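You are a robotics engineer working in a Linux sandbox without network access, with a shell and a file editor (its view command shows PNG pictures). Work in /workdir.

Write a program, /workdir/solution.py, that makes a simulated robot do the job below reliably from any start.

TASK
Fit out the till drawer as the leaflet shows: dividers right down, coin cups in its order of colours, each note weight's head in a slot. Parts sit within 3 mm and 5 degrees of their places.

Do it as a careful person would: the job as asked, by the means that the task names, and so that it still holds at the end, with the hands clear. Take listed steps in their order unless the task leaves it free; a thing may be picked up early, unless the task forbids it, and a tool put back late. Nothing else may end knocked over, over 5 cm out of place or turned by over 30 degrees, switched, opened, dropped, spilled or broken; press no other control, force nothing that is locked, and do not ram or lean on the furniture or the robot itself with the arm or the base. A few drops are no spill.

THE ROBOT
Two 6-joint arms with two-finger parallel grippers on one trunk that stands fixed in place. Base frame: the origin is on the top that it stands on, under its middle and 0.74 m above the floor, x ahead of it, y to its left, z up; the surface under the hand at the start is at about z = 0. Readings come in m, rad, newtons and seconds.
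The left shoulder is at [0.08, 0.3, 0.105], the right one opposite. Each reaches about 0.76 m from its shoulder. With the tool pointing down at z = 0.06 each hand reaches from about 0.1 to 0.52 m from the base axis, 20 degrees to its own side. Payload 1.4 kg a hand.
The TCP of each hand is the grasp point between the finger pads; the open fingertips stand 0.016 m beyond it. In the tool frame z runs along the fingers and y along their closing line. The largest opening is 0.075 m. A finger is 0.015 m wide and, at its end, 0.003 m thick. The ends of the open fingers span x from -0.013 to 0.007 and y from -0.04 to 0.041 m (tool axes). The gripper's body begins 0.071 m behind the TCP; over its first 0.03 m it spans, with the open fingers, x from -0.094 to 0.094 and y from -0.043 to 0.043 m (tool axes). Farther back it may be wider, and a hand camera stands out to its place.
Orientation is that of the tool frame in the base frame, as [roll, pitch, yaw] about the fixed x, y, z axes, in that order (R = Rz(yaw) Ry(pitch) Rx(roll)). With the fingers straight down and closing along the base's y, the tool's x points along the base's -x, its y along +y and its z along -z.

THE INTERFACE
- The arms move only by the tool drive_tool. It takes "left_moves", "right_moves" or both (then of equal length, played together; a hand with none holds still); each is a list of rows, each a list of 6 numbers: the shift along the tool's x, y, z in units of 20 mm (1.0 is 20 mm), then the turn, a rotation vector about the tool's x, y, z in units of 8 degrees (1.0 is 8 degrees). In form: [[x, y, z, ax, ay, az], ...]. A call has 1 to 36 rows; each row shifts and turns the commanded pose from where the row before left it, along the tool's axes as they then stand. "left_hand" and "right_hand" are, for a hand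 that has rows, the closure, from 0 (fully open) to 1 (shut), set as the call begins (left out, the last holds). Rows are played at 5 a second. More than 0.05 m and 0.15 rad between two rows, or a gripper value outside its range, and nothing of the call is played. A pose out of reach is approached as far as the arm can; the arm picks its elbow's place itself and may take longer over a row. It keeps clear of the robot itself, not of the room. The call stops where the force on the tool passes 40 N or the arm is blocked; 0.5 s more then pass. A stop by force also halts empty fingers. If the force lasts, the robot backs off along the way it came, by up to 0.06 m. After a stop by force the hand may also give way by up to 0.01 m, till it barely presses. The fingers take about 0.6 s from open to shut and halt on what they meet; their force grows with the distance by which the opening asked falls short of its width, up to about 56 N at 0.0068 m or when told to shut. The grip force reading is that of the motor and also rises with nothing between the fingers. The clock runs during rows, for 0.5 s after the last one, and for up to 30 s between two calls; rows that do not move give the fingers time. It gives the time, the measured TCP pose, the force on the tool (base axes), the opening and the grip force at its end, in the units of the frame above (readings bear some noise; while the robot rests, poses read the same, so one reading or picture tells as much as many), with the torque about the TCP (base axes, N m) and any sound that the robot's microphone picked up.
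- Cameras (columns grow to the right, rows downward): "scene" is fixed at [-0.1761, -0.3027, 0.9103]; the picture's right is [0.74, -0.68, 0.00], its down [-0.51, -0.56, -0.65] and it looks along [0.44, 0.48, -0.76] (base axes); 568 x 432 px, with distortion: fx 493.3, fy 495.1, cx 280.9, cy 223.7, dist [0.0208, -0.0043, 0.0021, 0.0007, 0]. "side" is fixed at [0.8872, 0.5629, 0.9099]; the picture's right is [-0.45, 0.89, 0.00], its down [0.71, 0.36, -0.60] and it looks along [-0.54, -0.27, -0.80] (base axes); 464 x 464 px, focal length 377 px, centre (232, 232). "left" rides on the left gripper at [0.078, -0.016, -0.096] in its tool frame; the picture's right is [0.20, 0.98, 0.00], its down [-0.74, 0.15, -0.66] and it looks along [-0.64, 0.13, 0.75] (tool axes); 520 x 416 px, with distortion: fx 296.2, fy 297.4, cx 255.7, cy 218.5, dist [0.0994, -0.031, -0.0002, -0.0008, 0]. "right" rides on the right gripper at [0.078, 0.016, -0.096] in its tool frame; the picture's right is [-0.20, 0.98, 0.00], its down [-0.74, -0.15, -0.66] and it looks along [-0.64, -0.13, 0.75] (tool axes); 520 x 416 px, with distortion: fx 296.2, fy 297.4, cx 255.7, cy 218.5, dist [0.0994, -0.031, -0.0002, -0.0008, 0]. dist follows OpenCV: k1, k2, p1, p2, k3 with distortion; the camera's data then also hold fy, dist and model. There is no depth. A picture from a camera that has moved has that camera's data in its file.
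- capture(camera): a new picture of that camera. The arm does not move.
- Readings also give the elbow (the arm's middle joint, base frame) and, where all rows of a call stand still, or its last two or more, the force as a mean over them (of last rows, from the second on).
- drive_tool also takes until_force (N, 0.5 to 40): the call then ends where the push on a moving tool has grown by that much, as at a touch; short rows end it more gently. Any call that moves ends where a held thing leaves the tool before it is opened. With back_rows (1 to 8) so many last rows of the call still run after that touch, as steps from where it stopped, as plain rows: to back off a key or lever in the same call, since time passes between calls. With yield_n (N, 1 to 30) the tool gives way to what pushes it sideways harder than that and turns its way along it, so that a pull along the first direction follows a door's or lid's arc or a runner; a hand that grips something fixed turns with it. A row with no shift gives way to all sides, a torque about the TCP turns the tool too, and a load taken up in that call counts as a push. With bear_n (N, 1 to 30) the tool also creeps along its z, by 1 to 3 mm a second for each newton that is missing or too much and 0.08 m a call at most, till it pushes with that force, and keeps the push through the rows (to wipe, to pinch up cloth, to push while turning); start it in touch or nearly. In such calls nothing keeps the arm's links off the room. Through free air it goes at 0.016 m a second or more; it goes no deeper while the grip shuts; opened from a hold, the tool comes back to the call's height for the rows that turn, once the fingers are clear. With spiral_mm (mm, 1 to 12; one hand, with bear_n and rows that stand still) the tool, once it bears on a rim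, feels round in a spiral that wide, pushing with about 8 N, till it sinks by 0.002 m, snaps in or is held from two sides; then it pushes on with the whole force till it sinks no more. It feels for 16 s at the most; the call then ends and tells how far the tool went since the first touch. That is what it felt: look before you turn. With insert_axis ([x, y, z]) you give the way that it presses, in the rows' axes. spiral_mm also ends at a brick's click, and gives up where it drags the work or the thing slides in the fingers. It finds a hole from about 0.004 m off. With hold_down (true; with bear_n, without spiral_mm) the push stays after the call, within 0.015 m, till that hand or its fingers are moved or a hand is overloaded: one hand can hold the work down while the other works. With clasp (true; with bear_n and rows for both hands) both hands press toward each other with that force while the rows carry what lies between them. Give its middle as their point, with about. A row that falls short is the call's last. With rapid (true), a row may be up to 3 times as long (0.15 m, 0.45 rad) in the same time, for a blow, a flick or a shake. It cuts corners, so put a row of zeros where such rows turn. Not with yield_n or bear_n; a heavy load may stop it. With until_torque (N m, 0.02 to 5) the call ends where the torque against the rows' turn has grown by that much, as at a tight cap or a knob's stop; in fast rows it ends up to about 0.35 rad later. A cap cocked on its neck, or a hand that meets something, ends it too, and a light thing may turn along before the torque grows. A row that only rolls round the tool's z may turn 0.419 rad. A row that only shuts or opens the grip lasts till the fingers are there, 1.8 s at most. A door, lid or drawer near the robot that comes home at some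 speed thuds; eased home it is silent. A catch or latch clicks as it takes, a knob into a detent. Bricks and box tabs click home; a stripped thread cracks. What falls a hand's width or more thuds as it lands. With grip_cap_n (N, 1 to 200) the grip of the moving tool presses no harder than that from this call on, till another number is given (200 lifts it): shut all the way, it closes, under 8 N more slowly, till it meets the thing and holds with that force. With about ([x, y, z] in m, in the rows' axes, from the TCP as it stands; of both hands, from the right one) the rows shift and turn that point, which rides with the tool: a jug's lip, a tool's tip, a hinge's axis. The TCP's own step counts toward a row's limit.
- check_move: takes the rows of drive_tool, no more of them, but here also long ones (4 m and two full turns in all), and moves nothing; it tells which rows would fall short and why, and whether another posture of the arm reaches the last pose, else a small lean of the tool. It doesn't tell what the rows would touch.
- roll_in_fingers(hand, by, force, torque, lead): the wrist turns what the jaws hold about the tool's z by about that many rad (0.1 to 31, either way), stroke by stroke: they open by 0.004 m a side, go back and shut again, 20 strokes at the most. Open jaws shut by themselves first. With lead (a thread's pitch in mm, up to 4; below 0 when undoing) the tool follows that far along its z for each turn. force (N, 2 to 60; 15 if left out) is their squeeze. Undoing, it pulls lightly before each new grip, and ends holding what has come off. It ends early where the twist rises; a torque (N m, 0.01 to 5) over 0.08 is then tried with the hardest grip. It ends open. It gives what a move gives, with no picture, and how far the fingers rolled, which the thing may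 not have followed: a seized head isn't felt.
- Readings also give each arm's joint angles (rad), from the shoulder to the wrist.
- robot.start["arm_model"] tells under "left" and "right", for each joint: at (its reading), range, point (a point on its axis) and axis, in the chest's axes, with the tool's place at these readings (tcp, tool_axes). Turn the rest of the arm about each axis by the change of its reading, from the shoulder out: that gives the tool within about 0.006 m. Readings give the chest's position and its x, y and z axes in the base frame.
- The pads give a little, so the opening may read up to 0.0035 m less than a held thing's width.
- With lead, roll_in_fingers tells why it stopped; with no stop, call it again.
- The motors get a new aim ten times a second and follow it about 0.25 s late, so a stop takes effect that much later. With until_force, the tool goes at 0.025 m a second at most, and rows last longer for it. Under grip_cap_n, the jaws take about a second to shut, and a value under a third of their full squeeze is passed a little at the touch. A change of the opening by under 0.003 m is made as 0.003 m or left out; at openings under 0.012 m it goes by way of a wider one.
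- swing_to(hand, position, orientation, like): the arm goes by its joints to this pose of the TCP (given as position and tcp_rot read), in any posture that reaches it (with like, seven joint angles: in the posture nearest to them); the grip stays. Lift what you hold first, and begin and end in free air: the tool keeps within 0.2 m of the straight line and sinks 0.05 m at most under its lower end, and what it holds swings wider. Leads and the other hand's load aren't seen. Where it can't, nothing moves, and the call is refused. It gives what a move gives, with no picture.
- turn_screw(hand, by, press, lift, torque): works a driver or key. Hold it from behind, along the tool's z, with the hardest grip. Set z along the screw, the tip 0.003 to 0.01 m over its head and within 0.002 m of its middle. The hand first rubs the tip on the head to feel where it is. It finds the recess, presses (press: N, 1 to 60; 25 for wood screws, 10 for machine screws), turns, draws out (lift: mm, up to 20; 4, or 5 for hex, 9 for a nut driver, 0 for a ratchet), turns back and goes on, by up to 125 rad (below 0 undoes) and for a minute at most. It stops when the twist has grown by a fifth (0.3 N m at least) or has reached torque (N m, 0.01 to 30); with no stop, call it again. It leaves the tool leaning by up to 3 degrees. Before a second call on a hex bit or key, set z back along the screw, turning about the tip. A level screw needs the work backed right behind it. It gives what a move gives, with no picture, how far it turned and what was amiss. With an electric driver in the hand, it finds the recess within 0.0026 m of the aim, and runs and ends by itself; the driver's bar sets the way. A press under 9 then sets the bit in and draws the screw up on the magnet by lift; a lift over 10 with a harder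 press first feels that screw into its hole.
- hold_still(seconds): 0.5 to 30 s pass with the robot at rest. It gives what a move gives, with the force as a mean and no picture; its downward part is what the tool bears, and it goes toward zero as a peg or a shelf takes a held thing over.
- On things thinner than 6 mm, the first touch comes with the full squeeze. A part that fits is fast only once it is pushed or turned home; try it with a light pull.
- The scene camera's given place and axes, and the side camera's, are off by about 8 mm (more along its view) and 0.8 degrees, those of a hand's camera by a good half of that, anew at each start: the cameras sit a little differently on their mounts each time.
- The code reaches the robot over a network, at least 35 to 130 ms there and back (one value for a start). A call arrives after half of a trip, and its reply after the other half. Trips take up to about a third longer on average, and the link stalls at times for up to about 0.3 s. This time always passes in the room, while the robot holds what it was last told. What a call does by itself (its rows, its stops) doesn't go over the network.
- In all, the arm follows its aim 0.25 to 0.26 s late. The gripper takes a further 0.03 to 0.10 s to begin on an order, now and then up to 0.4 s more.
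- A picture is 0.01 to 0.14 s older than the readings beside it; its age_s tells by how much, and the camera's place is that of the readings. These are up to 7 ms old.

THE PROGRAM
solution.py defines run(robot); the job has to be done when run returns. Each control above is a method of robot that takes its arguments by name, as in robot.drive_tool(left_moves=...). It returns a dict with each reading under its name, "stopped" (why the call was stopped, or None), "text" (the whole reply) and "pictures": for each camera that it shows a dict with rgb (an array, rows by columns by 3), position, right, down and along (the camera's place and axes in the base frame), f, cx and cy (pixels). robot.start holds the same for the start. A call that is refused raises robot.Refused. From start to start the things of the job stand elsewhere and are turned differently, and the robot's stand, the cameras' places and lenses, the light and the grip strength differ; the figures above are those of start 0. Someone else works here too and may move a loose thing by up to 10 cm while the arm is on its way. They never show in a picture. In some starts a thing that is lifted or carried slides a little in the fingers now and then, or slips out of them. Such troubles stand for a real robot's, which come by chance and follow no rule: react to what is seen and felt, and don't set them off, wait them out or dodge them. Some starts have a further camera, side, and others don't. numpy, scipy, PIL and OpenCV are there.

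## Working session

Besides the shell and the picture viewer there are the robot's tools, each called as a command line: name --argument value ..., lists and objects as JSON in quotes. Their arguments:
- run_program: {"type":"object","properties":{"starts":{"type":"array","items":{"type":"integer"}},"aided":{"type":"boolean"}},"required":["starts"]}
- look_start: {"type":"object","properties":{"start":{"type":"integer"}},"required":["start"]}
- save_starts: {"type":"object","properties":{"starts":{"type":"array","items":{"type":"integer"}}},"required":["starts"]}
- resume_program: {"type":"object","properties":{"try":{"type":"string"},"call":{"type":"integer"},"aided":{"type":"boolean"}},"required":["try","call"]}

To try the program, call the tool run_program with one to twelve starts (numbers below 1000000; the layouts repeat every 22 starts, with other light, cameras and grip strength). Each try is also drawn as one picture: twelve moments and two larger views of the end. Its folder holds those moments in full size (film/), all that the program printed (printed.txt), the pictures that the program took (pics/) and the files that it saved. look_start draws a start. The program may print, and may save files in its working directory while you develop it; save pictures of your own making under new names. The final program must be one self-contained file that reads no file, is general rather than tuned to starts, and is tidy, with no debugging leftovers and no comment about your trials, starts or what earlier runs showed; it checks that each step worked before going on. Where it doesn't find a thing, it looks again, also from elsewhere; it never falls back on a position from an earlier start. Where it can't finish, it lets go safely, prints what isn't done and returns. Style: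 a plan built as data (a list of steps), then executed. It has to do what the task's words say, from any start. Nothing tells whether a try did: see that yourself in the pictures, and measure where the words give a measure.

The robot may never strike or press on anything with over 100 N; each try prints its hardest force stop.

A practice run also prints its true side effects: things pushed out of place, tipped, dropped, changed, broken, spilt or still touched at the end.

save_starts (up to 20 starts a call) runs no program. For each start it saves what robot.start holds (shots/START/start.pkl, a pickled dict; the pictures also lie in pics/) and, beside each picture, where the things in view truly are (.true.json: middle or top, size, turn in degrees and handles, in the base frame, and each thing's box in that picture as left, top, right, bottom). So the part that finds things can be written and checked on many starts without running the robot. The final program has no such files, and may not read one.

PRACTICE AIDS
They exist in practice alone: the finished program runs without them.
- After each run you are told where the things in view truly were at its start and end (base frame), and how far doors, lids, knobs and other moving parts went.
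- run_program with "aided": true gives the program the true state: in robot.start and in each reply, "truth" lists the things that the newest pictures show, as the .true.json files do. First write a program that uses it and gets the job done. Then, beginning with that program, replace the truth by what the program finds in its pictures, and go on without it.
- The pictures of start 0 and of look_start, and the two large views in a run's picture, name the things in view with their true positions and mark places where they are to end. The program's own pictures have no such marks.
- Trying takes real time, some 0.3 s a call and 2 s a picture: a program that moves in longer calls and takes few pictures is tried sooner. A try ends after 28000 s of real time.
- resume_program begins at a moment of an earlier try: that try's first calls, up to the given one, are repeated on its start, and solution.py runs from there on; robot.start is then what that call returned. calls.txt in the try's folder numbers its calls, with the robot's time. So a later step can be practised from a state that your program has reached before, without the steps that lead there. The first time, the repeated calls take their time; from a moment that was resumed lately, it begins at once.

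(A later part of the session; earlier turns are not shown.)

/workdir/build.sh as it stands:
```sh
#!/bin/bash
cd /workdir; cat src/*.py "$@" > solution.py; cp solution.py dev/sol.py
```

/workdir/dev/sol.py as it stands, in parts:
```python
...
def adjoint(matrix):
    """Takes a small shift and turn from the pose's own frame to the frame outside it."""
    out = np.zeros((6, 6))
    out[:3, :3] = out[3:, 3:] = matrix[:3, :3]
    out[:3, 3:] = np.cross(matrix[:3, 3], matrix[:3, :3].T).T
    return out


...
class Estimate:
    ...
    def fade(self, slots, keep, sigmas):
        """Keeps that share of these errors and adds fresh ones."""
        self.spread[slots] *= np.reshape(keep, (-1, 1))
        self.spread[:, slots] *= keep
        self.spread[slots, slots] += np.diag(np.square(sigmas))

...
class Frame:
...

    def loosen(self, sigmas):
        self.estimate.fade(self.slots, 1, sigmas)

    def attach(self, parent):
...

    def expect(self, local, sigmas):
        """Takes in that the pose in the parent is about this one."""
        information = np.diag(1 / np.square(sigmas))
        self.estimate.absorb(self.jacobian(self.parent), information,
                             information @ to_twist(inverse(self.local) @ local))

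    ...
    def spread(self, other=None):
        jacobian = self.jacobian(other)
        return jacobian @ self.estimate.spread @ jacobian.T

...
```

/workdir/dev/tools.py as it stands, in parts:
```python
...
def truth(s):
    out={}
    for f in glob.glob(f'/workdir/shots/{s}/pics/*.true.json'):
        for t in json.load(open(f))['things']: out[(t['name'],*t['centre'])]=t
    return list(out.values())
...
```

```bash
cd /workdir && cat src/g_vision.py dev/rec.py dev/tools.py
```

```text
# ---------------------------------------------------------------- fitting edge models to a picture

Outline = namedtuple("Outline", "points pixels normals inward share")
Fit = namedtuple("Fit", "pose information score length share weakest", defaults=(np.zeros((6, 6)), 0, 0, 0, 0))


def sample(image, pixels):
    pixels = np.asarray(pixels, np.float32)
    if pixels.size == 0:
        return np.zeros(pixels.shape[:-1] + image.shape[2:], np.float32)
    table = pixels.reshape(len(pixels), -1, 2)
    values = cv2.remap(image, table, None, cv2.INTER_LINEAR, borderMode=cv2.BORDER_CONSTANT)
    return values.reshape(pixels.shape[:-1] + image.shape[2:])


class View:
    """A picture, with its lens and with what is worked out from its colours."""

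    def __init__(self, picture, camera):
        self.camera = camera
        self.image = cv2.GaussianBlur(picture["rgb"].astype(np.float32) / 255, (0, 0), 0.6)
        self.size = np.array(self.image.shape[1::-1])
        self.focal = np.array([picture["f"], picture.get("fy", picture["f"])])
        self.centre = np.array([picture["cx"], picture["cy"]]) - 0.5
        self.lens = np.array(picture.get("dist", np.zeros(5)), float)
        soft = cv2.GaussianBlur(self.image, (0, 0), 0.7)
        level = 8 * (0.15 + soft.mean(2, keepdims=True))
        across, down = cv2.Sobel(soft, -1, 1, 0) / level, cv2.Sobel(soft, -1, 0, 1) / level
        grain = np.dstack([(across ** 2 - down ** 2).sum(2), (2 * across * down).sum(2)])
        self.grain = grain / (np.linalg.norm(grain, axis=2, keepdims=True) + 0.04 ** 2)
        logs = np.log(self.image + 0.03)
        self.tints = np.dstack([logs[..., 0] - logs[..., 1], logs[..., 2] - logs[..., 1], logs.mean(2)])
        self.cache = {}

    def project(self, points):
        """Pixels of points that are given in the camera's frame."""
        flat = np.clip(points[..., :2] / np.maximum(points[..., 2:], 1e-3), -2, 2)
        x, y = flat[..., 0], flat[..., 1]
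        k1, k2, p1, p2, k3 = self.lens
        r2 = np.minimum(x * x + y * y, 2.0)
        gain = 1 + r2 * (k1 + r2 * (k2 + r2 * k3))
        return self.centre + self.focal * np.stack([x * gain + 2 * p1 * x * y + p2 * (r2 + 2 * x * x),
                                                    y * gain + 2 * p2 * x * y + p1 * (r2 + 2 * y * y)], -1)

    def inside(self, pixels):
        return ((pixels > 3) & (pixels < self.size - 4)).all(-1)

    def slopes(self, at, points):
        """The pixels of a body's points, and how they move with a small shift and turn of the body."""
        seen = carry(at, points)
        pixels = self.project(seen)
        shift = (self.project(seen[:, None] + 1e-5 * at[:3, :3].T) - pixels[:, None]).swapaxes(1, 2) / 1e-5
        return pixels, np.concatenate([shift, np.cross(points[:, None], shift)], 2)

    def paint(self, names):
        """How well each pixel matches one of these paints, from 0 to 1.  The tints must be balanced."""
        if names not in self.cache:
            matches = []
            for paint in (PAINTS[name] for name in names.split()):
                hue, level, line = self.tints[..., :2], self.tints[..., 2], np.array(paint.line, np.float32)
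                width = paint.width + 0.006 / (self.image.mean(2) + 0.03)
                outside = np.maximum(np.maximum(paint.levels[0] - level, level - paint.levels[1]), 0) / 0.25
                for start, way in zip(line, np.diff(line, axis=0)):
                    off = hue - start - np.clip((hue - start) @ way / (way @ way), 0, 1)[..., None] * way
                    matches.append(1 / (1 + ((off[..., 0] ** 2 + off[..., 1] ** 2) / width ** 2 + outside ** 2) ** 2))
            if "brass" in names:
                matches.append(np.clip((self.image[..., :2].min(2) - 0.9) * 20, 0, 1))
            self.cache[names] = np.max(matches, 0).astype(np.float32)
        return self.cache[names]

    def field(self, paint, blur):
        """The direction of the edges beside this paint, and the paint itself, blurred."""
        if (paint, blur) not in self.cache:
            near = 0.3 + 0.7 * cv2.dilate(self.paint(paint), np.ones((5, 5)))
            self.cache[paint, blur] = cv2.GaussianBlur(
                np.dstack([self.grain * near[..., None] * (0.6 + 0.55 * blur), self.paint(paint)]), (0, 0), blur)
        return self.cache[paint, blur]


def outline(view, shape, at, hidden):
    """The edge samples that the picture should show, some three pixels apart."""
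    eye = inverse(at)[:3, 3]
    edges = shape.edges(eye)
    seen = carry(at, edges.points)
    pixels = view.project(seen)
    ways = view.project(seen + (edges.ways * edges.length[:, None]) @ at[:3, :3].T) - pixels
    chosen = np.flatnonzero((np.arange(len(seen)) * 0.618) % 1 < np.linalg.norm(ways, axis=1) / 3)
    chosen = chosen[~shape.hides(eye, edges.points[chosen])]
    possible = max(len(chosen), 1)
    chosen = chosen[view.inside(pixels[chosen]) & (seen[chosen, 2] > 0.03)]
    chosen = chosen[~hidden(seen[chosen])]
    normals = unit(ways[chosen]) @ [[0, 1], [-1, 0]]
    over = view.project(seen[chosen, None] + MM * edges.faces[chosen] @ at[:3, :3].T) - pixels[chosen, None]
    inward = np.sign((over * normals[:, None]).sum(2)).sum(1) / 2
    return Outline(edges.points[chosen], pixels[chosen], normals, inward, len(chosen) / possible)


def edge_candidates(view, paint, lines, reach):
    """Along each sample's normal: the offsets of the steps in colour, and how much each looks the part."""
    steps = np.arange(-reach - 2, reach + 2.1, 0.5)
    across = lines.pixels[:, None] + steps[:, None] * lines.normals[:, None]
    along = lines.normals[:, None] @ [[0, 1.2], [-1.2, 0]]
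    colours = sum(sample(view.image, across + k * along) for k in (-1, 0, 1)) / 3
    level = 0.15 + (colours[:, 4:] + colours[:, :-4]).mean(2) / 2
    change = np.linalg.norm(colours[:, 4:] - colours[:, :-4], axis=2)
    before, here, after = change[:, 1:-3], change[:, 2:-2], change[:, 3:-1]
    peak = (here > before) & (here >= after)
    offsets = steps[4:-4] + 0.25 * peak * (before - after) / np.minimum(before - 2 * here + after, -1e-9)
    strength = peak * np.clip((here / level[:, 2:-2] - 0.03) / 0.15, 0, 1)
    painted = sample(view.paint(paint), across)
    behind, ahead, inward = painted[:, :-8], painted[:, 8:], lines.inward[:, None]
    own, other = np.where(inward > 0, ahead, behind), np.where(inward > 0, behind, ahead)
    fitting = np.where(inward == 0, np.maximum(own, other) * (0.6 + 0.4 * np.minimum(own, other)), own * (1 - 0.3 * other))
    return offsets, strength * (0.15 + 0.85 * fitting)


def rough_fits(view, paint, guess, lines, root, random):
    """Anneals a swarm of poses, drawn around the guess, on blurred edges.  Gives its best ones."""
    some = random.permutation(len(lines.points))[:160]
    pixels, slopes = view.slopes(guess, lines.points[some])
    slopes = slopes @ root
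    x, y = lines.normals[some].T
    wanted = np.stack([x * x - y * y, 2 * x * y, np.full(len(x), 0.3)], 1) / len(x)
    metric = np.einsum("nij,nik->jk", slopes, slopes) / len(x)
    swarm, step = random.normal(0, 1.2, (700, 6)), np.sqrt(np.trace(metric))
    while True:
        blur = 2.0 ** np.clip(np.round(np.log2(0.35 * step)), 0, 3)
        places = pixels + (swarm @ slopes.reshape(-1, 6).T).reshape(len(swarm), -1, 2)
        scores = sample(view.field(paint, blur), places).reshape(len(swarm), -1) @ wanted.ravel()
        best = swarm[np.argsort(0.006 * (swarm ** 2).sum(1) - scores)[:50]]
        step *= 0.7
        if step < 0.8:
            break
        jitter = np.linalg.cholesky(np.linalg.inv(np.eye(6) * 3 + 8 * metric / step ** 2))
        swarm = np.vstack([best, np.repeat(best, 10, 0) + random.normal(0, 1, (500, 6)) @ jitter.T])
    distinct = []
    for member in best:
        if all((member - other) @ metric @ (member - other) > 5 for other in distinct):
            distinct.append(member)
    return [guess @ from_twist(root @ member) for member in distinct[:3]]


def refine(view, part, at, guess, prior, hidden):
    """Draws the pose onto the nearest edges, held back by the prior's information about the guess."""
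    for turn, reach in enumerate((4, 3, 2, 2)):
        if turn % 2 == 0:
            lines = outline(view, part.shape, at, hidden)
        if len(lines.points) < 8:
            return Fit(at)
        lines = lines._replace(pixels=view.project(carry(at, lines.points)))
        offsets, worth = edge_candidates(view, part.paint, lines, reach)
        chosen = np.arange(len(offsets)), (worth * np.exp(-2 * (offsets / reach) ** 2)).argmax(1)
        offsets, worth = offsets[chosen], worth[chosen]
        rows = np.einsum("ni,nij->nj", lines.normals, view.slopes(at, lines.points)[1])
        astray, step = to_twist(inverse(guess) @ at), np.zeros(6)
        for width in (0.6 * reach, 0.4 * reach, 0.3 * reach):
            weights = worth / (1 + ((offsets - rows @ step) / width) ** 2) ** 2 / 0.5 ** 2
            information = rows.T @ (rows * weights[:, None])
            step = np.linalg.solve(information + prior, rows.T @ (weights * offsets) - prior @ astray)
        at = at @ from_twist(step)
    matched = worth * np.exp(-0.5 * ((offsets - rows @ step) / 0.8) ** 2)
    facing = (lines.normals @ turns(2, np.arange(12) * np.pi / 12)[:, :2, 0].T) ** 6
    weakest = (matched @ facing / (facing.sum(0) + 2)).min()
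    return Fit(at, information, matched.mean(), 3 * len(worth), lines.share, weakest)


def fit(view, part, guess, spread, hidden, random):
    """The part's best pose in the camera's frame, near the guess, whose errors have this spread."""
    lines = outline(view, part.shape, guess, hidden)
    if len(lines.points) < 8:
        return Fit(guess)
    root = np.linalg.cholesky(spread + 1e-12 * np.eye(6))
    prior = np.linalg.inv(root @ root.T)
    doubt = np.sqrt(((view.slopes(guess, lines.points)[1] @ root) ** 2).sum((1, 2)).mean())
    starts = [guess] + (rough_fits(view, part.paint, guess, lines, root, random) if doubt > 1.2 else [])

    def merit(found):
        astray = to_twist(inverse(guess) @ found.pose)
        return found.score * min(1, found.length / (2.4 * len(lines.points))) - 0.004 * astray @ prior @ astray

    return max((refine(view, part, at, guess, prior, hidden) for at in starts), key=merit)


# ---------------------------------------------------------------- searching a picture for a thing

Template = namedtuple("Template", "points ways marks")


def template(members, random):
    """What is seen from most sides of a group of (shape, pose, paint): edges, and spots of each paint."""
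    eyes = np.vstack([[0, 0, 2], turns(2, np.arange(8) * np.pi / 4) @ [1, 0, 1.6]])

    def exposed(points):
        hidden = [np.any([shape.hides(carry(inverse(at), eye), carry(inverse(at), points))
                          for shape, at, _ in members], 0) for eye in eyes]
        return random.permutation(np.flatnonzero(np.sum(hidden, 0) <= 3))

    edges = [(shape.edges(carry(inverse(at), eyes[0])), at) for shape, at, _ in members]
    points = np.vstack([carry(at, some.points) for some, at in edges])
    ways = np.vstack([some.ways @ at[:3, :3].T for some, at in edges])
    chosen, marks = exposed(points)[:130], {}
    for shape, at, paint in members:
        paints = paint.split()
        for name, boxes in zip(paints, np.split(shape.boxes, range(1, len(paints)))):
            sizes = np.diff(boxes)[..., 0]
            areas = (sizes.prod(1, keepdims=True) / sizes).ravel()
            box, axis = np.divmod(random.choice(len(areas), 300, p=areas / areas.sum()), 3)
            shares = random.uniform(0.1, 0.9, (300, 3))
            shares[np.arange(300), axis] = random.integers(0, 2, 300)
            marks.setdefault(name, []).extend(carry(at, boxes[box, :, 0] + shares * sizes[box]))
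    marks = {name: np.array(spots)[exposed(np.array(spots))[:40]] for name, spots in marks.items()}
    return Template(points[chosen], ways[chosen], marks)


def propose(view, pattern, unexplained, random, count=6):
    """The likeliest places (x, y, yaw) of a template on the table."""
    camera = view.camera.pose
    paint = " ".join(pattern.marks)
    spots = np.vstack(list(pattern.marks.values()))
    rows, columns = np.nonzero(cv2.erode(view.paint(paint) * unexplained, np.ones((2, 2))) > 0.5)
    flat = cv2.undistortPoints((np.c_[columns, rows] - view.centre)[:, None] / view.focal, np.eye(3), view.lens) \
        if len(rows) > 30 else np.zeros((0, 1, 2))
    rays = np.c_[flat[:, 0], np.ones(len(flat))] @ camera[:3, :3].T
    ground = camera[:3, 3] + rays * ((spots[:, 2].mean() - camera[2, 3]) / np.minimum(rays[:, 2], -1e-3))[:, None]
    on_table = (ground[:, 0] > -0.1) & (ground[:, 0] < 0.85) & (np.abs(ground[:, 1]) < 0.85)
    if on_table.sum() < 30:
        return []
    rays, ground = rays[on_table], ground[on_table]
    crowd = np.unique(np.floor(ground[:, :2] / 0.015), axis=0, return_inverse=True)[1].ravel()
    chances = 1 / np.sqrt(np.bincount(crowd)[crowd])
    draws = 5000
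    rays = rays[random.choice(len(rays), draws, p=chances / chances.sum())]
    yaws = random.uniform(-np.pi, np.pi, draws)
    spot = (turns(2, yaws) @ spots[random.integers(0, len(spots), draws), :, None])[..., 0]
    places = np.c_[(camera[:3, 3] + rays * ((spot[:, 2] - camera[2, 3]) / rays[:, 2])[:, None] - spot)[:, :2], yaws]
    size = np.linalg.norm(pattern.points[:, :2], axis=1).mean()
    pixel = np.median(np.linalg.norm(ground - camera[:3, 3], axis=1)) / view.focal[0]

    def scores(places, blur):
        turned = (camera[:3, :3].T @ turns(2, places[:, 2])).swapaxes(1, 2).astype(np.float32)
        origins = carry(inverse(camera), np.c_[places[:, :2], np.zeros(len(places))])[:, None].astype(np.float32)
        seen, ways = pattern.points @ turned + origins, pattern.ways @ turned
        ways = unit(ways[..., :2] * seen[..., 2:] - seen[..., :2] * ways[..., 2:])
        grain = sample(view.field(paint, blur), view.project(seen))
        total = (grain[..., 0] * (ways[..., 1] ** 2 - ways[..., 0] ** 2) - grain[..., 1] * 2 * ways[..., 0] * ways[..., 1]).mean(1)
        return total + 0.4 * np.mean([sample(view.field(name, blur), view.project(points @ turned + origins))[..., 2].mean(1)
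                                      for name, points in pattern.marks.items()], 0)

    def distinct(places, values, most):
        kept = []
        for place in places[np.argsort(-values)[:800]]:
            if len(kept) < most and all(np.hypot(*(place - other)[:2]) > 0.3 * size
                                        or abs(wrap(place[2] - other[2])) > 0.5 for other in kept):
                kept.append(place)
        return np.array(kept)

    blur = 2.0 ** np.clip(np.round(np.log2(size / pixel / 12)), 1, 3)
    places, step = distinct(places, scores(places, blur), 4 * count), 0.15 * size
    while step > 0.6 * pixel:
        blur = max(min(blur, 2.0 ** np.round(np.log2(0.6 * step / pixel))), 2.0 if size > 0.08 else 1.0)
        tried = places[:, None] + random.normal(0, step, (len(places), 40, 3)) * [1, 1, 1 / size] * (np.arange(40) > 0)[:, None]
        values = scores(tried.reshape(-1, 3), blur).reshape(len(places), -1)
        places, step = tried[np.arange(len(places)), values.argmax(1)], 0.65 * step
    values = scores(places, blur)
    return distinct(places[values > 0.25], values[values > 0.25], count)


# ---- dev: recorder and truth helpers
import pickle
class Rec:
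    def __init__(s,robot): s.robot=robot; s.start=robot.start; s.Refused=robot.Refused; s.log=[]; s.truth=robot.start.get('truth'); s.tag=''
    def __getattr__(s,name):
        f=getattr(s.robot,name)
        def call(**k):
            r=f(**k); e={a:b for a,b in r.items() if a!='pictures'}
            e['pictures']={c:{**p,'rgb':cv2.imencode('.png',p['rgb'],[cv2.IMWRITE_PNG_COMPRESSION,1])[1]} for c,p in r.get('pictures',{}).items()}
            s.log.append(dict(call=name,args=k,reply=e,tag=s.tag))
            if r.get('truth'): s.truth=r['truth']
            return r
        return call
    def save(s): pickle.dump((s.start,s.log),open('log.pkl','wb'))
def true_pose(t):
    T=flat_pose(*t['centre'][:2],t['yaw']*DEG,t['foot_top_z'][0])
    return T@flat_pose(0,0.013) if t['name']=='till drawer' else T
SHAPES={'till drawer':DRAWER,'divider rack':RACK,'long divider':LONG,'short divider':SHORT,'coin cup':CUP,'note weight':WEIGHT,'till drawer leaflet':Shape([(-210,210,-97,97,0,265)],spacing=50)}
def truth_for(room,things):
    """true poses for each part (lists of alternatives)"""
    out={}
    for p in room.parts:
        nm={'drawer':'till drawer','rack':'divider rack','leaflet':'till drawer leaflet'}.get(p.name,'coin cup' if 'cup' in p.name else p.name)
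        out[p]=[true_pose(t)@(flat_pose(0,-0.097)@LEAFLET_LEAN if p.name=='leaflet' else np.eye(4)) for t in things if t['name']==nm]
    return out
def off_by(p,T,Ts):
    best=None
    for U in Ts:
        for F in [U]+([U@flat_pose(0,0,np.pi)] if 'cup' in p.name or 'long' in p.name else []):
            d=to_twist(inverse(F)@T); d=np.r_[d[:3]*1e3,d[3:]/DEG]
            if best is None or np.abs(d[:3]).sum()+np.abs(d[3:]).sum()*0.2<np.abs(best[:3]).sum()+np.abs(best[3:]).sum()*0.2: best=d
    return best
import sys, pickle, glob, json, time
sys.path.insert(0,'/workdir/dev')
import numpy as np, cv2
np.set_printoptions(precision=3,suppress=True,linewidth=180)
def tile(ims,cols,out='/workdir/dev/m.png'):
    ims=list(ims); H=max(i.shape[0] for i in ims); W=max(i.shape[1] for i in ims)
    ims=[np.pad(i,((0,H-i.shape[0]),(0,W-i.shape[1]),(0,0))) for i in ims]
    while len(ims)%cols: ims.append(np.zeros_like(ims[0]))
    cv2.imwrite(out,np.vstack([np.hstack(ims[i:i+cols]) for i in range(0,len(ims),cols)]))
def start(s): return pickle.load(open(f'/workdir/shots/{s}/start.pkl','rb'))
def truth(s):
    out={}
    for f in glob.glob(f'/workdir/shots/{s}/pics/*.true.json'):
        for t in json.load(open(f))['things']: out[(t['name'],*t['centre'])]=t
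    return list(out.values())
def load(run):
    st,log=pickle.load(open(glob.glob(f'/workdir/runs/{run}*/log.pkl')[0],'rb'))
    for e in log:
        for p in e['reply']['pictures'].values(): p['rgb']=cv2.imdecode(p['rgb'],1)
    return st,log
def pics(log): return [(i,c,p) for i,e in enumerate(log) for c,p in e['reply']['pictures'].items()]
def label(im,t,sc=1):
    im=cv2.resize(im,None,fx=sc,fy=sc,interpolation=cv2.INTER_AREA if sc<1 else cv2.INTER_CUBIC) if sc!=1 else im.copy()
    cv2.putText(im,str(t),(3,14),0,0.5,(0,255,255),1); return im
def draw(eyes,view,parts=None,sc=1.0,crop=None):
    import sol
    im=cv2.resize((view.image[:,:,::-1]*255).astype(np.uint8),None,fx=sc,fy=sc,interpolation=cv2.INTER_CUBIC)
    for p in parts or eyes.room.parts:
        if not p.known: continue
        L=sol.outline(view,p.shape,p.seen_from(view.camera),eyes.hider(view,p))
        for q,w in zip(L.pixels,L.inward): cv2.circle(im,tuple(np.round(((q+.5)*sc-.5)*8).astype(int)),5,(0,255,0) if w else (255,0,255),-1,cv2.LINE_AA,3)
    if crop: x,y,w,h=[int(c*sc) for c in crop]; im=im[y:y+h,x:x+w]
    return im
RUNS=['010_start46']+[f'011_start{s}' for s in (66,47,48,53,54,58,60,62,64,65)]
```

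```bash
cd /workdir && cat dev/det.py dev/detr.py dev/exp6.py dev/fake.py dev/lay.py; python dev/lay.py 2>/dev/null | head -60; ls runs runs/011_start66 | head -60; cat shots/0/pics/000_scene.true.json | head -c 2500
```

```text
from tools import *
from sol import *
class St: pass
def steps(log,room,eyes):
    for i,e in enumerate(log):
        r=e['reply']
        if e['call']!='capture':
            for a in room.arms.values(): a.take_readings(r)
        for c,pic in r['pictures'].items(): yield i,c,eyes.develop(c,pic)
def fresh(st): R=St(); R.start=st; room=Room(R); return room,Eyes(R,room)
def truth_room(st):
    room,eyes=fresh(st); TT=truth_for(room,st['all'])
    for p in (room.drawer,room.rack,room.leaflet): p.put(TT[p][0],sigmas_of([1,1,0.3],[0.1,0.1,1]) if p is not room.leaflet else sigmas_of(4,1))
    for ps in (list(room.cups.values()),room.weights):
        for p,T in zip(ps,TT[ps[0]]): p.put(T,sigmas_of([1,1,0.3],[0.1,0.1,1]))
    for p in room.cups.values(): p.paint='red yellow blue white'
    return room,eyes
def replay(run,rows):
    st,log=load(run); room,eyes=truth_room(st); GT={}
    for i,c,v in steps(log[:36],room,eyes): eyes.track(v); GT[i]=[(p.shape,p.seen_from(v.camera)) for p in room.parts]
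    room,eyes=fresh(st)
    for i,c,v in steps(log[:36],room,eyes):
        for p in [room.drawer,room.rack,room.leaflet,*room.cups.values(),room.weights[0]]:
            for *feat,T in eyes.candidates(v,p):
                uv=v.project(carry(T,p.shape.corners)); ok=v.inside(uv)|(v.inside(uv).sum()==0); size=np.ptp(uv[ok],axis=0).max()
                d=[min(np.linalg.norm(uv-v.project(carry(U@F,p.shape.corners)),axis=1)[ok].mean() for s,U in GT[i] if s is p.shape) for F in (np.eye(4),flat_pose(0,0,np.pi))]
                if p.shape is CUP: d[0]=min(d)
                tol=3+0.03*size
                rows.append((run[-2:],i,c,p.name,'good' if d[0]<tol else 'flip' if d[1]<tol*2 else 'near' if d[0]<3*tol else 'bad',*map(float,feat)))
if __name__=='__main__':
    rows=[]
    for run in RUNS[int(sys.argv[1])::2]: replay(run,rows)
    pickle.dump(rows,open(f'det{sys.argv[1]}.pkl','wb'))
from tools import *
rows=sum((pickle.load(open(f'det{i}.pkl','rb')) for i in (0,1)),[])
q=lambda r:(r[5]*r[8]*r[9])**(1/3)
for n in sorted({r[3] for r in rows}):
    R=[r for r in rows if r[3]==n and r[6]>0.6 and r[7]>100]; print('==',n)
    best={}
    for r in R:
        if r[4]=='good' and q(r)>q(best.get(r[:2],[0]*10)): best[r[:2]]=r
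    G=list(best.values()); print('  good',len(G),'q',np.percentile([q(r) for r in G],[0,10,50]).round(2),'score',np.percentile([r[5] for r in G],[10,50]).round(2),'weak',np.percentile([r[8] for r in G],[10,50]).round(2),'paint',np.percentile([r[9] for r in G],[10,50]).round(2),'best/run',[round(max([q(r) for r in G if r[0]==u],default=0),2) for u in sorted({r[0] for r in rows})])
    for k in ('flip','near','bad'):
        S={r[:2]:r for r in sorted([r for r in R if r[4]==k and q(r)>q(best.get(r[:2],[0]*10))*('weight' not in n or k!='bad')],key=q)}
        if S: print('  ',k,[(r[0],r[1],round(q(r),2),*np.round([r[5],r[8],r[9],r[6]],2).tolist()) for r in sorted(S.values(),key=lambda r:-q(r))[:3]])

HIGH=np.array([0,-0.35,1.62,1.45,1.25,1.72])
def run(robot):
    R=Rec(robot); room=Room(R); seen={}
    def note():
        for t in R.truth or []: seen[(t['name'],*np.round(t['centre'],2))]=t
    note()
    def snap(c,tag): R.tag=tag; R.capture(camera=c); note(); R.tag=''
    try:
        for a in room.arms.values(): room.travel(a,HIGH+[-0.6,0,0,0,0,0],0)
        for a in room.arms.values():
            for b in (0.7,0.27,-0.16,-0.59,-1.02,-1.45,-1.88):
                room.travel(a,HIGH+[b,0,0,0,0,0]); snap(a.hand,'sweep')
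        for c in ('scene','side'):
            if c in R.start['pictures']: snap(c,'fixed')
        for t in seen.values():
            if t['name'] not in SHAPES: print(t); continue
            p=room.add(t['name'],SHAPES[t['name']],None); p.put(true_pose(t),sigmas_of(1,1))
        room.surveyed=any('leaflet' in p.name for p in room.parts)
        for p in room.parts:
            if 'divider' in p.name and 'rack' not in p.name: continue
            big=p.shape.radius>0.1
            hands=HANDS if p.name=='till drawer' else ['left' if p.middle[1]>0 else 'right']
            for h in hands:
                a=room.arms[h]; o=room.other(a)
                if abs(o.tool.posture[0]+1.88)>0.3: room.travel(o,HIGH+[-1.88,0,0,0,0,0])
                for k in range(2 if big and 'leaf' not in p.name else 1):
                    V=room.vantages(a,carry(p.pose,p.shape.corners),(0.27,0.5) if big else (0.19,0.35),subject=p)
                    for q in V[k*15:]:
                        try: room.travel(a,q); snap(h,p.name); break
                        except Trouble as e: print(e)
    finally:
        R.start['all']=list(seen.values()); R.save()
from tools import *
from sol import *
class Fake:
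    """kinematic stand-in for the robot"""
    class Refused(Exception): pass
    def __init__(s,n):
        s.start=start(n); s.t=0; s.calls=0
        s.T={h:pose_of(Rotation.from_euler('xyz',s.start[h+'_tcp_rot']).as_matrix(),s.start[h+'_position']) for h in HANDS}; s.o={h:0.075 for h in HANDS}
    def reply(s):
        r={'stopped':None,'text':'','time':s.t}; s.calls+=1
        for h in HANDS:
            r[h+'_tcp_rot']=Rotation.from_matrix(s.T[h][:3,:3]).as_euler('xyz'); r[h+'_position']=s.T[h][:3,3]; r[h+'_opening']=s.o[h]
        return r
    def swing_to(s,hand,position,orientation,like): s.T[hand]=pose_of(Rotation.from_euler('xyz',orientation).as_matrix(),position); return s.reply()
    def drive_tool(s,**k):
        for h in HANDS:
            for r in k.get(h+'_moves',[]): s.T[h]=s.T[h]@from_twist(np.array(r)*sigmas_of(20,8)); s.t+=0.2
            if h+'_hand' in k: s.o[h]=0.075*(1-k[h+'_hand'])
        return s.reply()
import json,glob
for s in range(40):
    T={}
    for f in glob.glob(f'/workdir/shots/{s}/pics/*.true.json'):
        for t in json.load(open(f))['things']:
            T[(t['name'],tuple(t['centre']))]=t
    if s<22:
      print('--',s)
      by={}
      for (n,c),t in sorted(T.items()): by.setdefault(n,[]).append(t)
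      for n,l in by.items(): print('  ',n,l[0]['size'],' '.join(f"({t['centre'][0]:.3f},{t['centre'][1]:.3f},{t['yaw']:.0f})" for t in l))
-- 0
   coin cup [0.076, 0.064, 0.038] (0.177,-0.001,-17) (0.186,-0.118,-144) (0.311,0.048,8) (0.337,-0.126,120)
   divider rack [0.19, 0.16, 0.018] (0.332,0.662,-81)
   long divider [0.338, 0.006, 0.046] (0.321,0.736,9)
   note weight [0.016, 0.11, 0.042] (0.462,0.019,-89) (0.498,-0.171,-53) (0.551,-0.062,110) (0.556,0.067,-103)
   short divider [0.232, 0.006, 0.046] (0.329,0.687,9) (0.336,0.637,9) (0.344,0.588,9)
   till drawer [0.37, 0.294, 0.066] (0.343,0.311,-95)
   till drawer leaflet [0.42, 0.193, 0.265] (0.685,0.342,-90)
-- 1
   coin cup [0.076, 0.064, 0.038] (0.158,-0.121,-32) (0.173,0.043,117) (0.361,0.057,-95) (0.396,-0.077,171)
   divider rack [0.19, 0.16, 0.018] (0.409,0.632,-79)
   long divider [0.338, 0.006, 0.046] (0.395,0.706,11)
   note weight [0.016, 0.11, 0.042] (0.464,-0.175,101) (0.470,0.017,-90) (0.475,0.159,-8) (0.625,-0.030,-107)
   short divider [0.232, 0.006, 0.046] (0.404,0.657,11) (0.414,0.607,11) (0.423,0.558,11)
   till drawer [0.37, 0.294, 0.066] (0.290,0.308,-88)
   till drawer leaflet [0.42, 0.193, 0.265] (0.633,0.259,-93)
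-- 2
   coin cup [0.076, 0.064, 0.038] (0.047,-0.479,-178) (0.249,-0.401,-168) (0.263,-0.511,94) (0.320,-0.635,-118)
   divider rack [0.19, 0.16, 0.018] (0.348,0.209,-102)
   long divider [0.338, 0.006, 0.046] (0.363,0.283,-12)
   note weight [0.016, 0.11, 0.042] (0.398,-0.540,91) (0.429,-0.417,-87) (0.567,-0.472,-109) (0.581,-0.621,103)
   short divider [0.232, 0.006, 0.046] (0.333,0.136,-12) (0.343,0.185,-12) (0.353,0.234,-12)
   till drawer [0.37, 0.294, 0.066] (0.308,-0.141,-93)
-- 3
   coin cup [0.076, 0.064, 0.038] (0.107,-0.129,-84) (0.185,-0.328,25) (0.286,-0.215,94) (0.315,-0.116,-84)
   divider rack [0.19, 0.16, 0.018] (0.325,0.515,-113)
   long divider [0.338, 0.006, 0.046] (0.354,0.585,-23)
   note weight [0.016, 0.11, 0.042] (0.391,-0.234,69) (0.448,-0.086,-86) (0.614,-0.184,55) (0.629,-0.064,-86)
   short divider [0.232, 0.006, 0.046] (0.296,0.446,-23) (0.316,0.492,-23) (0.335,0.538,-23)
   till drawer [0.37, 0.294, 0.066] (0.319,0.142,-94)
-- 4
   coin cup [0.076, 0.064, 0.038] (0.225,0.039,-26) (0.232,-0.136,137) (0.360,-0.165,-12) (0.373,0.003,-87)
   divider rack [0.19, 0.16, 0.018] (0.301,0.606,-75)
   long divider [0.338, 0.006, 0.046] (0.282,0.678,15)
   note weight [0.016, 0.11, 0.042] (0.402,0.102,-87) (0.549,-0.138,-107) (0.555,0.022,-72) (0.567,-0.052,-102)
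   short divider [0.232, 0.006, 0.046] (0.295,0.630,15) (0.308,0.582,15) (0.321,0.533,15)
   till drawer [0.37, 0.294, 0.066] (0.314,0.322,179)
   till drawer leaflet [0.42, 0.193, 0.265] (0.677,0.312,-91)
-- 5
   coin cup [0.076, 0.064, 0.038] (0.179,-0.231,137) (0.231,-0.394,57) (0.283,-0.204,-86) (0.362,-0.372,-15)
   divider rack [0.19, 0.16, 0.018] (0.331,0.402,-66)
   long divider [0.338, 0.006, 0.046] (0.300,0.470,24)
   note weight [0.016, 0.11, 0.042] (0.431,-0.248,99) (0.497,-0.310,-97) (0.536,-0.183,-95) (0.546,-0.431,-41)
   short divider [0.232, 0.006, 0.046] (0.321,0.425,24) (0.341,0.379,24) (0.361,0.333,24)
   till drawer [0.37, 0.294, 0.066] (0.301,0.051,-94)
   till drawer leaflet [0.42, 0.193, 0.265] (0.624,0.078,-93)
-- 6
   coin cup [0.076, 0.064, 0.038] (0.171,-0.229,-73) (0.265,-0.368,-83) (0.282,-0.201,-92) (0.376,-0.342,-155)
   divider rack [0.19, 0.16, 0.018] (0.337,0.397,-85)
   long divider [0.338, 0.006, 0.046] (0.330,0.471,5)
   note weight [0.016, 0.11, 0.042] (0.482,-0.163,90) (0.499,-0.430,-120) (0.502,-0.228,-75) (0.539,-0.301,-69)
   short divider [0.232, 0.006, 0.046] (0.334,0.421,5) (0.339,0.372,5) (0.344,0.322,5)
   till drawer [0.37, 0.294, 0.066] (0.269,0.061,-95)
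   till drawer leaflet [0.42, 0.193, 0.265] (0.606,0.112,-86)
-- 7
   coin cup [0.076, 0.064, 0.038] (0.107,-0.130,105) (0.224,-0.273,-81) (0.273,-0.118,54) (0.369,-0.263,177)
   divider rack [0.19, 0.16, 0.018] (0.310,0.503,-74)
   long divider [0.338, 0.006, 0.046] (0.290,0.575,16)
   note weight [0.016, 0.11, 0.042] (0.410,-0.188,-95) (0.425,-0.105,-83) (0.455,-0.319,-162) (0.551,-0.100,-73)
   short divider [0.232, 0.006, 0.046] (0.303,0.527,16) (0.317,0.478,16) (0.331,0.430,16)
runs:
002_start1
004_start0
005_start0
006_start0
007_start1
008_start1
009_start11
010_start44
010_start46
011_start47
011_start48
011_start53
011_start54
011_start58
011_start60
011_start62
011_start64
011_start65
011_start66

runs/011_start66:
calls.txt
film
film.png
log.pkl
pics
printed.txt
solution.py
{"time_s": 0.0, "things": [{"name": "till drawer", "centre": [0.343, 0.311, 0.033], "size": [0.37, 0.294, 0.066], "yaw": -95.0, "tilt": 0, "foot_top_z": [0.0, 0.066], "box": [202, 131, 362, 287]}, {"name": "long divider", "centre": [0.321, 0.736, 0.029], "size": [0.338, 0.006, 0.046], "yaw": 9.0, "tilt": 0, "foot_top_z": [0.006, 0.052], "box": [112, 96, 190, 155]}, {"name": "short divider", "centre": [0.329, 0.687, 0.029], "size": [0.232, 0.006, 0.046], "yaw": 9.0, "tilt": 0, "foot_top_z": [0.006, 0.052], "box": [139, 117, 182, 158]}, {"name": "short divider", "centre": [0.336, 0.637, 0.029], "size": [0.232, 0.006, 0.046], "yaw": 9.0, "tilt": 0, "foot_top_z": [0.006, 0.052], "box": [152, 133, 183, 167]}, {"name": "short divider", "centre": [0.344, 0.588, 0.029], "size": [0.232, 0.006, 0.046], "yaw": 9.0, "tilt": 0, "foot_top_z": [0.006, 0.052], "box": [165, 150, 181, 176]}, {"name": "coin cup", "centre": [0.337, -0.126, 0.019], "size": [0.076, 0.064, 0.038], "yaw": 120.0, "tilt": 0, "foot_top_z":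 [0.0, 0.038], "box": [383, 304, 429, 351]}, {"name": "coin cup", "centre": [0.177, -0.001, 0.019], "size": [0.076, 0.064, 0.038], "yaw": -17.0, "tilt": 0, "foot_top_z": [0.0, 0.038], "box": [282, 309, 331, 359]}, {"name": "coin cup", "centre": [0.186, -0.118, 0.019], "size": [0.076, 0.064, 0.038], "yaw": -144.0, "tilt": 0, "foot_top_z": [0.0, 0.038], "box": [332, 347, 373, 399]}, {"name": "coin cup", "centre": [0.311, 0.048, 0.019], "size": [0.076, 0.064, 0.038], "yaw": 8.0, "tilt": 0, "foot_top_z": [0.0, 0.038], "box": [312, 257, 358, 304]}, {"name": "note weight", "centre": [0.556, 0.067, 0.021], "size": [0.016, 0.11, 0.042], "yaw": -103.0, "tilt": 0, "foot_top_z": [0.0, 0.042], "box": [378, 209, 420, 233]}, {"name": "note weight", "centre": [0.462, 0.019, 0.021], "size": [0.016, 0.11, 0.042], "yaw": -89.0, "tilt": 0, "foot_top_z": [0.0, 0.042], "box": [371, 237, 407, 271]}, {"name": "note weight", "centre": [0.551, -0.062, 0.021], "size": [0.016, 0.11, 0.042], "yaw": 110.0, "tilt": 0, "foot_top_z": [0.0, 0.042], "box": [432, 238, 451, 274]}, {"name": "note weight", "centre": [0.498, -0.171, 0.021], "size": [0.016, 0.11, 0.042], "yaw": -53.0, "tilt": 0, "foot_top_z": [0.0, 0.042], "box": [464, 274, 478, 324]}, {"name": "till drawer leaflet", "centre": [0.685, 0.342, 0.133], "size": [0.42, 0.193, 0.265], "yaw": -90.0, "tilt": 0, "foot_top_z": [0.0, 0.265], "box": [276, 17, 451, 201]}, {"name": "divider rack", "centre": [0.332, 0.662, 0.009], "size": [0.19, 0.16, 
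```

View /workdir/start0/pics/000_scene.png

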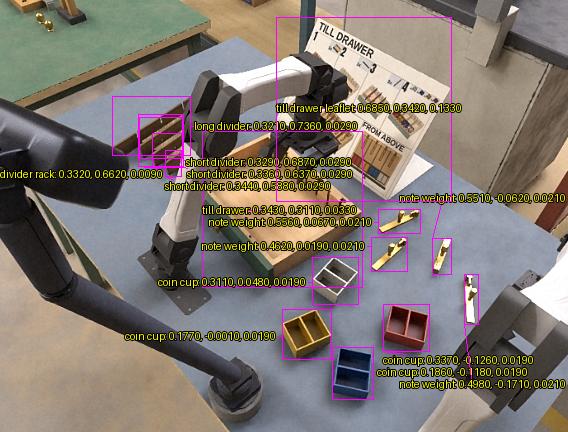

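View /workdir/start0/pics/000_side.png

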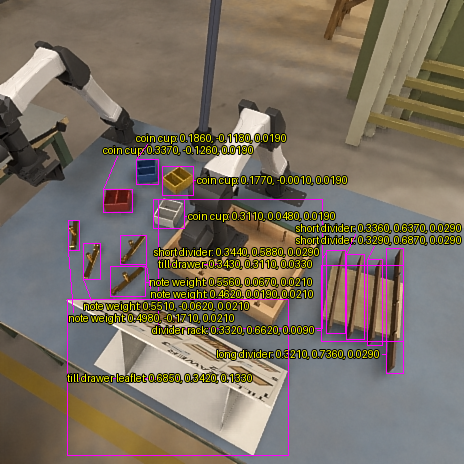

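```bash
cd /workdir && python - <<'E'
import re
p='src/d_estimate.py'; s=open(p).read()
s=s.replace('''    def loosen(self, sigmas):
        self.estimate.fade(self.slots, 1, sigmas)
''','''    def loosen(self, sigmas, about=np.eye(4)):
        """Allows for an unknown move, whose sigmas hold in the axes of a pose given in this frame."""
        root = adjoint(about) * sigmas
        self.estimate.spread[self.slots, self.slots] += root @ root.T
''')
s=s.replace('''    def expect(self, local, sigmas):
        """Takes in that the pose in the parent is about this one."""
        information = np.diag(1 / np.square(sigmas))
''','''    def expect(self, local, sigmas, about=np.eye(4)):
        """Takes in that the pose in the parent is about this one."""
        root = adjoint(about) * sigmas
        information = np.linalg.inv(root @ root.T)
''')
open(p,'w').write(s)
E
cat > dev/lays.py <<'E'
from tools import *
from sol import *
from fake import Fake
exec(open('/workdir/dev/rec.py').read())
def things(n):
    T={}
    for s in (n,n+22):
        if s<40:
            for t in truth(s): T[(t['name'],*np.round(t['centre'],2))]=t
    return list(T.values())
if __name__=='__main__':
  for n in range(22):
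    T=things(n); by={}
    for t in T: by.setdefault(t['name'],[]).append(t)
    print(n,{k[:12]:len(v) for k,v in by.items()},[(t['centre'][:2],t['yaw']) for t in by['till drawer']+by['divider rack']+by.get('till drawer leaflet',[])])
E
./build.sh dev/rec.py; cd dev; python lays.py
```

```text
0 {'till drawer': 1, 'long divider': 1, 'short divide': 3, 'coin cup': 4, 'note weight': 4, 'till drawer ': 1, 'divider rack': 1} [([0.343, 0.311], -95.0), ([0.332, 0.662], -81.0), ([0.685, 0.342], -90.0)]
1 {'till drawer': 1, 'long divider': 1, 'short divide': 3, 'coin cup': 4, 'note weight': 4, 'till drawer ': 1, 'divider rack': 1} [([0.29, 0.308], -88.0), ([0.409, 0.632], -79.0), ([0.633, 0.259], -93.0)]
2 {'till drawer': 1, 'long divider': 1, 'short divide': 3, 'coin cup': 4, 'note weight': 4, 'divider rack': 1} [([0.308, -0.141], -93.0), ([0.348, 0.209], -102.0)]
3 {'till drawer': 1, 'long divider': 1, 'short divide': 3, 'coin cup': 4, 'note weight': 4, 'divider rack': 1} [([0.319, 0.142], -94.0), ([0.325, 0.515], -113.0)]
4 {'till drawer': 1, 'long divider': 1, 'short divide': 3, 'coin cup': 4, 'note weight': 4, 'till drawer ': 1, 'divider rack': 1} [([0.314, 0.322], 179.0), ([0.301, 0.606], -75.0), ([0.677, 0.312], -91.0)]
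5 {'till drawer': 1, 'long divider': 1, 'short divide': 3, 'coin cup': 4, 'note weight': 4, 'divider rack': 1, 'till drawer ': 1} [([0.301, 0.051], -94.0), ([0.331, 0.402], -66.0), ([0.624, 0.078], -93.0)]
6 {'till drawer': 1, 'long divider': 1, 'short divide': 3, 'coin cup': 4, 'note weight': 4, 'divider rack': 1, 'till drawer ': 1} [([0.269, 0.061], -95.0), ([0.337, 0.397], -85.0), ([0.606, 0.112], -86.0)]
7 {'till drawer': 1, 'long divider': 1, 'short divide': 3, 'coin cup': 4, 'note weight': 4, 'till drawer ': 1, 'divider rack': 1} [([0.274, 0.136], -90.0), ([0.31, 0.503], -74.0), ([0.549, 0.156], -90.0)]
8 {'till drawer': 1, 'long divider': 1, 'short divide': 3, 'coin cup': 4, 'note weight': 4, 'divider rack': 1, 'till drawer ': 1} [([0.304, -0.13], -88.0), ([0.345, 0.188], -75.0), ([0.607, -0.096], -89.0)]
9 {'till drawer': 1, 'long divider': 1, 'short divide': 3, 'coin cup': 4, 'note weight': 4, 'divider rack': 1} [([0.3, 0.161], -95.0), ([0.357, 0.516], -97.0)]
10 {'till drawer': 1, 'long divider': 1, 'short divide': 3, 'coin cup': 4, 'note weight': 4, 'till drawer ': 1, 'divider rack': 1} [([0.332, 0.326], -7.0), ([0.271, 0.61], -89.0), ([0.669, 0.253], -94.0)]
11 {'till drawer': 1, 'long divider': 1, 'short divide': 3, 'coin cup': 4, 'note weight': 4, 'divider rack': 1, 'till drawer ': 1} [([0.267, 0.002], -82.0), ([0.249, 0.337], -97.0), ([0.563, 0.011], -87.0)]
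12 {'till drawer': 1, 'long divider': 1, 'short divide': 3, 'coin cup': 4, 'note weight': 4, 'till drawer ': 1, 'divider rack': 1} [([0.383, 0.31], -88.0), ([0.268, 0.634], -78.0), ([0.672, 0.25], -87.0)]
13 {'till drawer': 1, 'long divider': 1, 'short divide': 3, 'coin cup': 4, 'note weight': 4, 'divider rack': 1, 'till drawer ': 1} [([0.328, 0.165], -91.0), ([0.353, 0.486], -94.0), ([0.626, 0.117], -87.0)]
14 {'till drawer': 1, 'long divider': 1, 'short divide': 3, 'coin cup': 4, 'note weight': 4, 'divider rack': 1} [([0.287, 0.158], -87.0), ([0.331, 0.493], -103.0)]
15 {'till drawer': 1, 'long divider': 1, 'short divide': 3, 'coin cup': 4, 'note weight': 4, 'divider rack': 1} [([0.315, -0.141], -88.0), ([0.365, 0.208], -71.0)]
16 {'till drawer': 1, 'long divider': 1, 'short divide': 3, 'coin cup': 4, 'note weight': 4, 'till drawer ': 1, 'divider rack': 1} [([0.33, 0.299], -2.0), ([0.301, 0.582], -82.0), ([0.649, 0.303], -89.0)]
17 {'till drawer': 1, 'long divider': 1, 'short divide': 3, 'coin cup': 4, 'note weight': 4, 'till drawer ': 1, 'divider rack': 1} [([0.31, 0.303], -91.0), ([0.357, 0.652], -70.0), ([0.661, 0.3], -92.0)]
18 {'till drawer': 1, 'long divider': 1, 'short divide': 3, 'coin cup': 4, 'note weight': 4, 'divider rack': 1, 'till drawer ': 1} [([0.304, 0.131], -88.0), ([0.312, 0.495], -111.0), ([0.595, 0.229], -95.0)]
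19 {'till drawer': 1, 'long divider': 1, 'short divide': 3, 'coin cup': 4, 'note weight': 4, 'divider rack': 1, 'till drawer ': 1} [([0.288, 0.116], -90.0), ([0.39, 0.443], -91.0), ([0.603, 0.128], -90.0)]
20 {'till drawer': 1, 'long divider': 1, 'short divide': 3, 'coin cup': 4, 'note weight': 4, 'till drawer ': 1, 'divider rack': 1} [([0.32, 0.315], 89.0), ([0.269, 0.635], -85.0), ([0.619, 0.395], -94.0)]
21 {'till drawer': 1, 'long divider': 1, 'short divide': 3, 'coin cup': 4, 'note weight': 4, 'divider rack': 1} [([0.297, 0.246], -83.0), ([0.409, 0.597], -81.0)]
```

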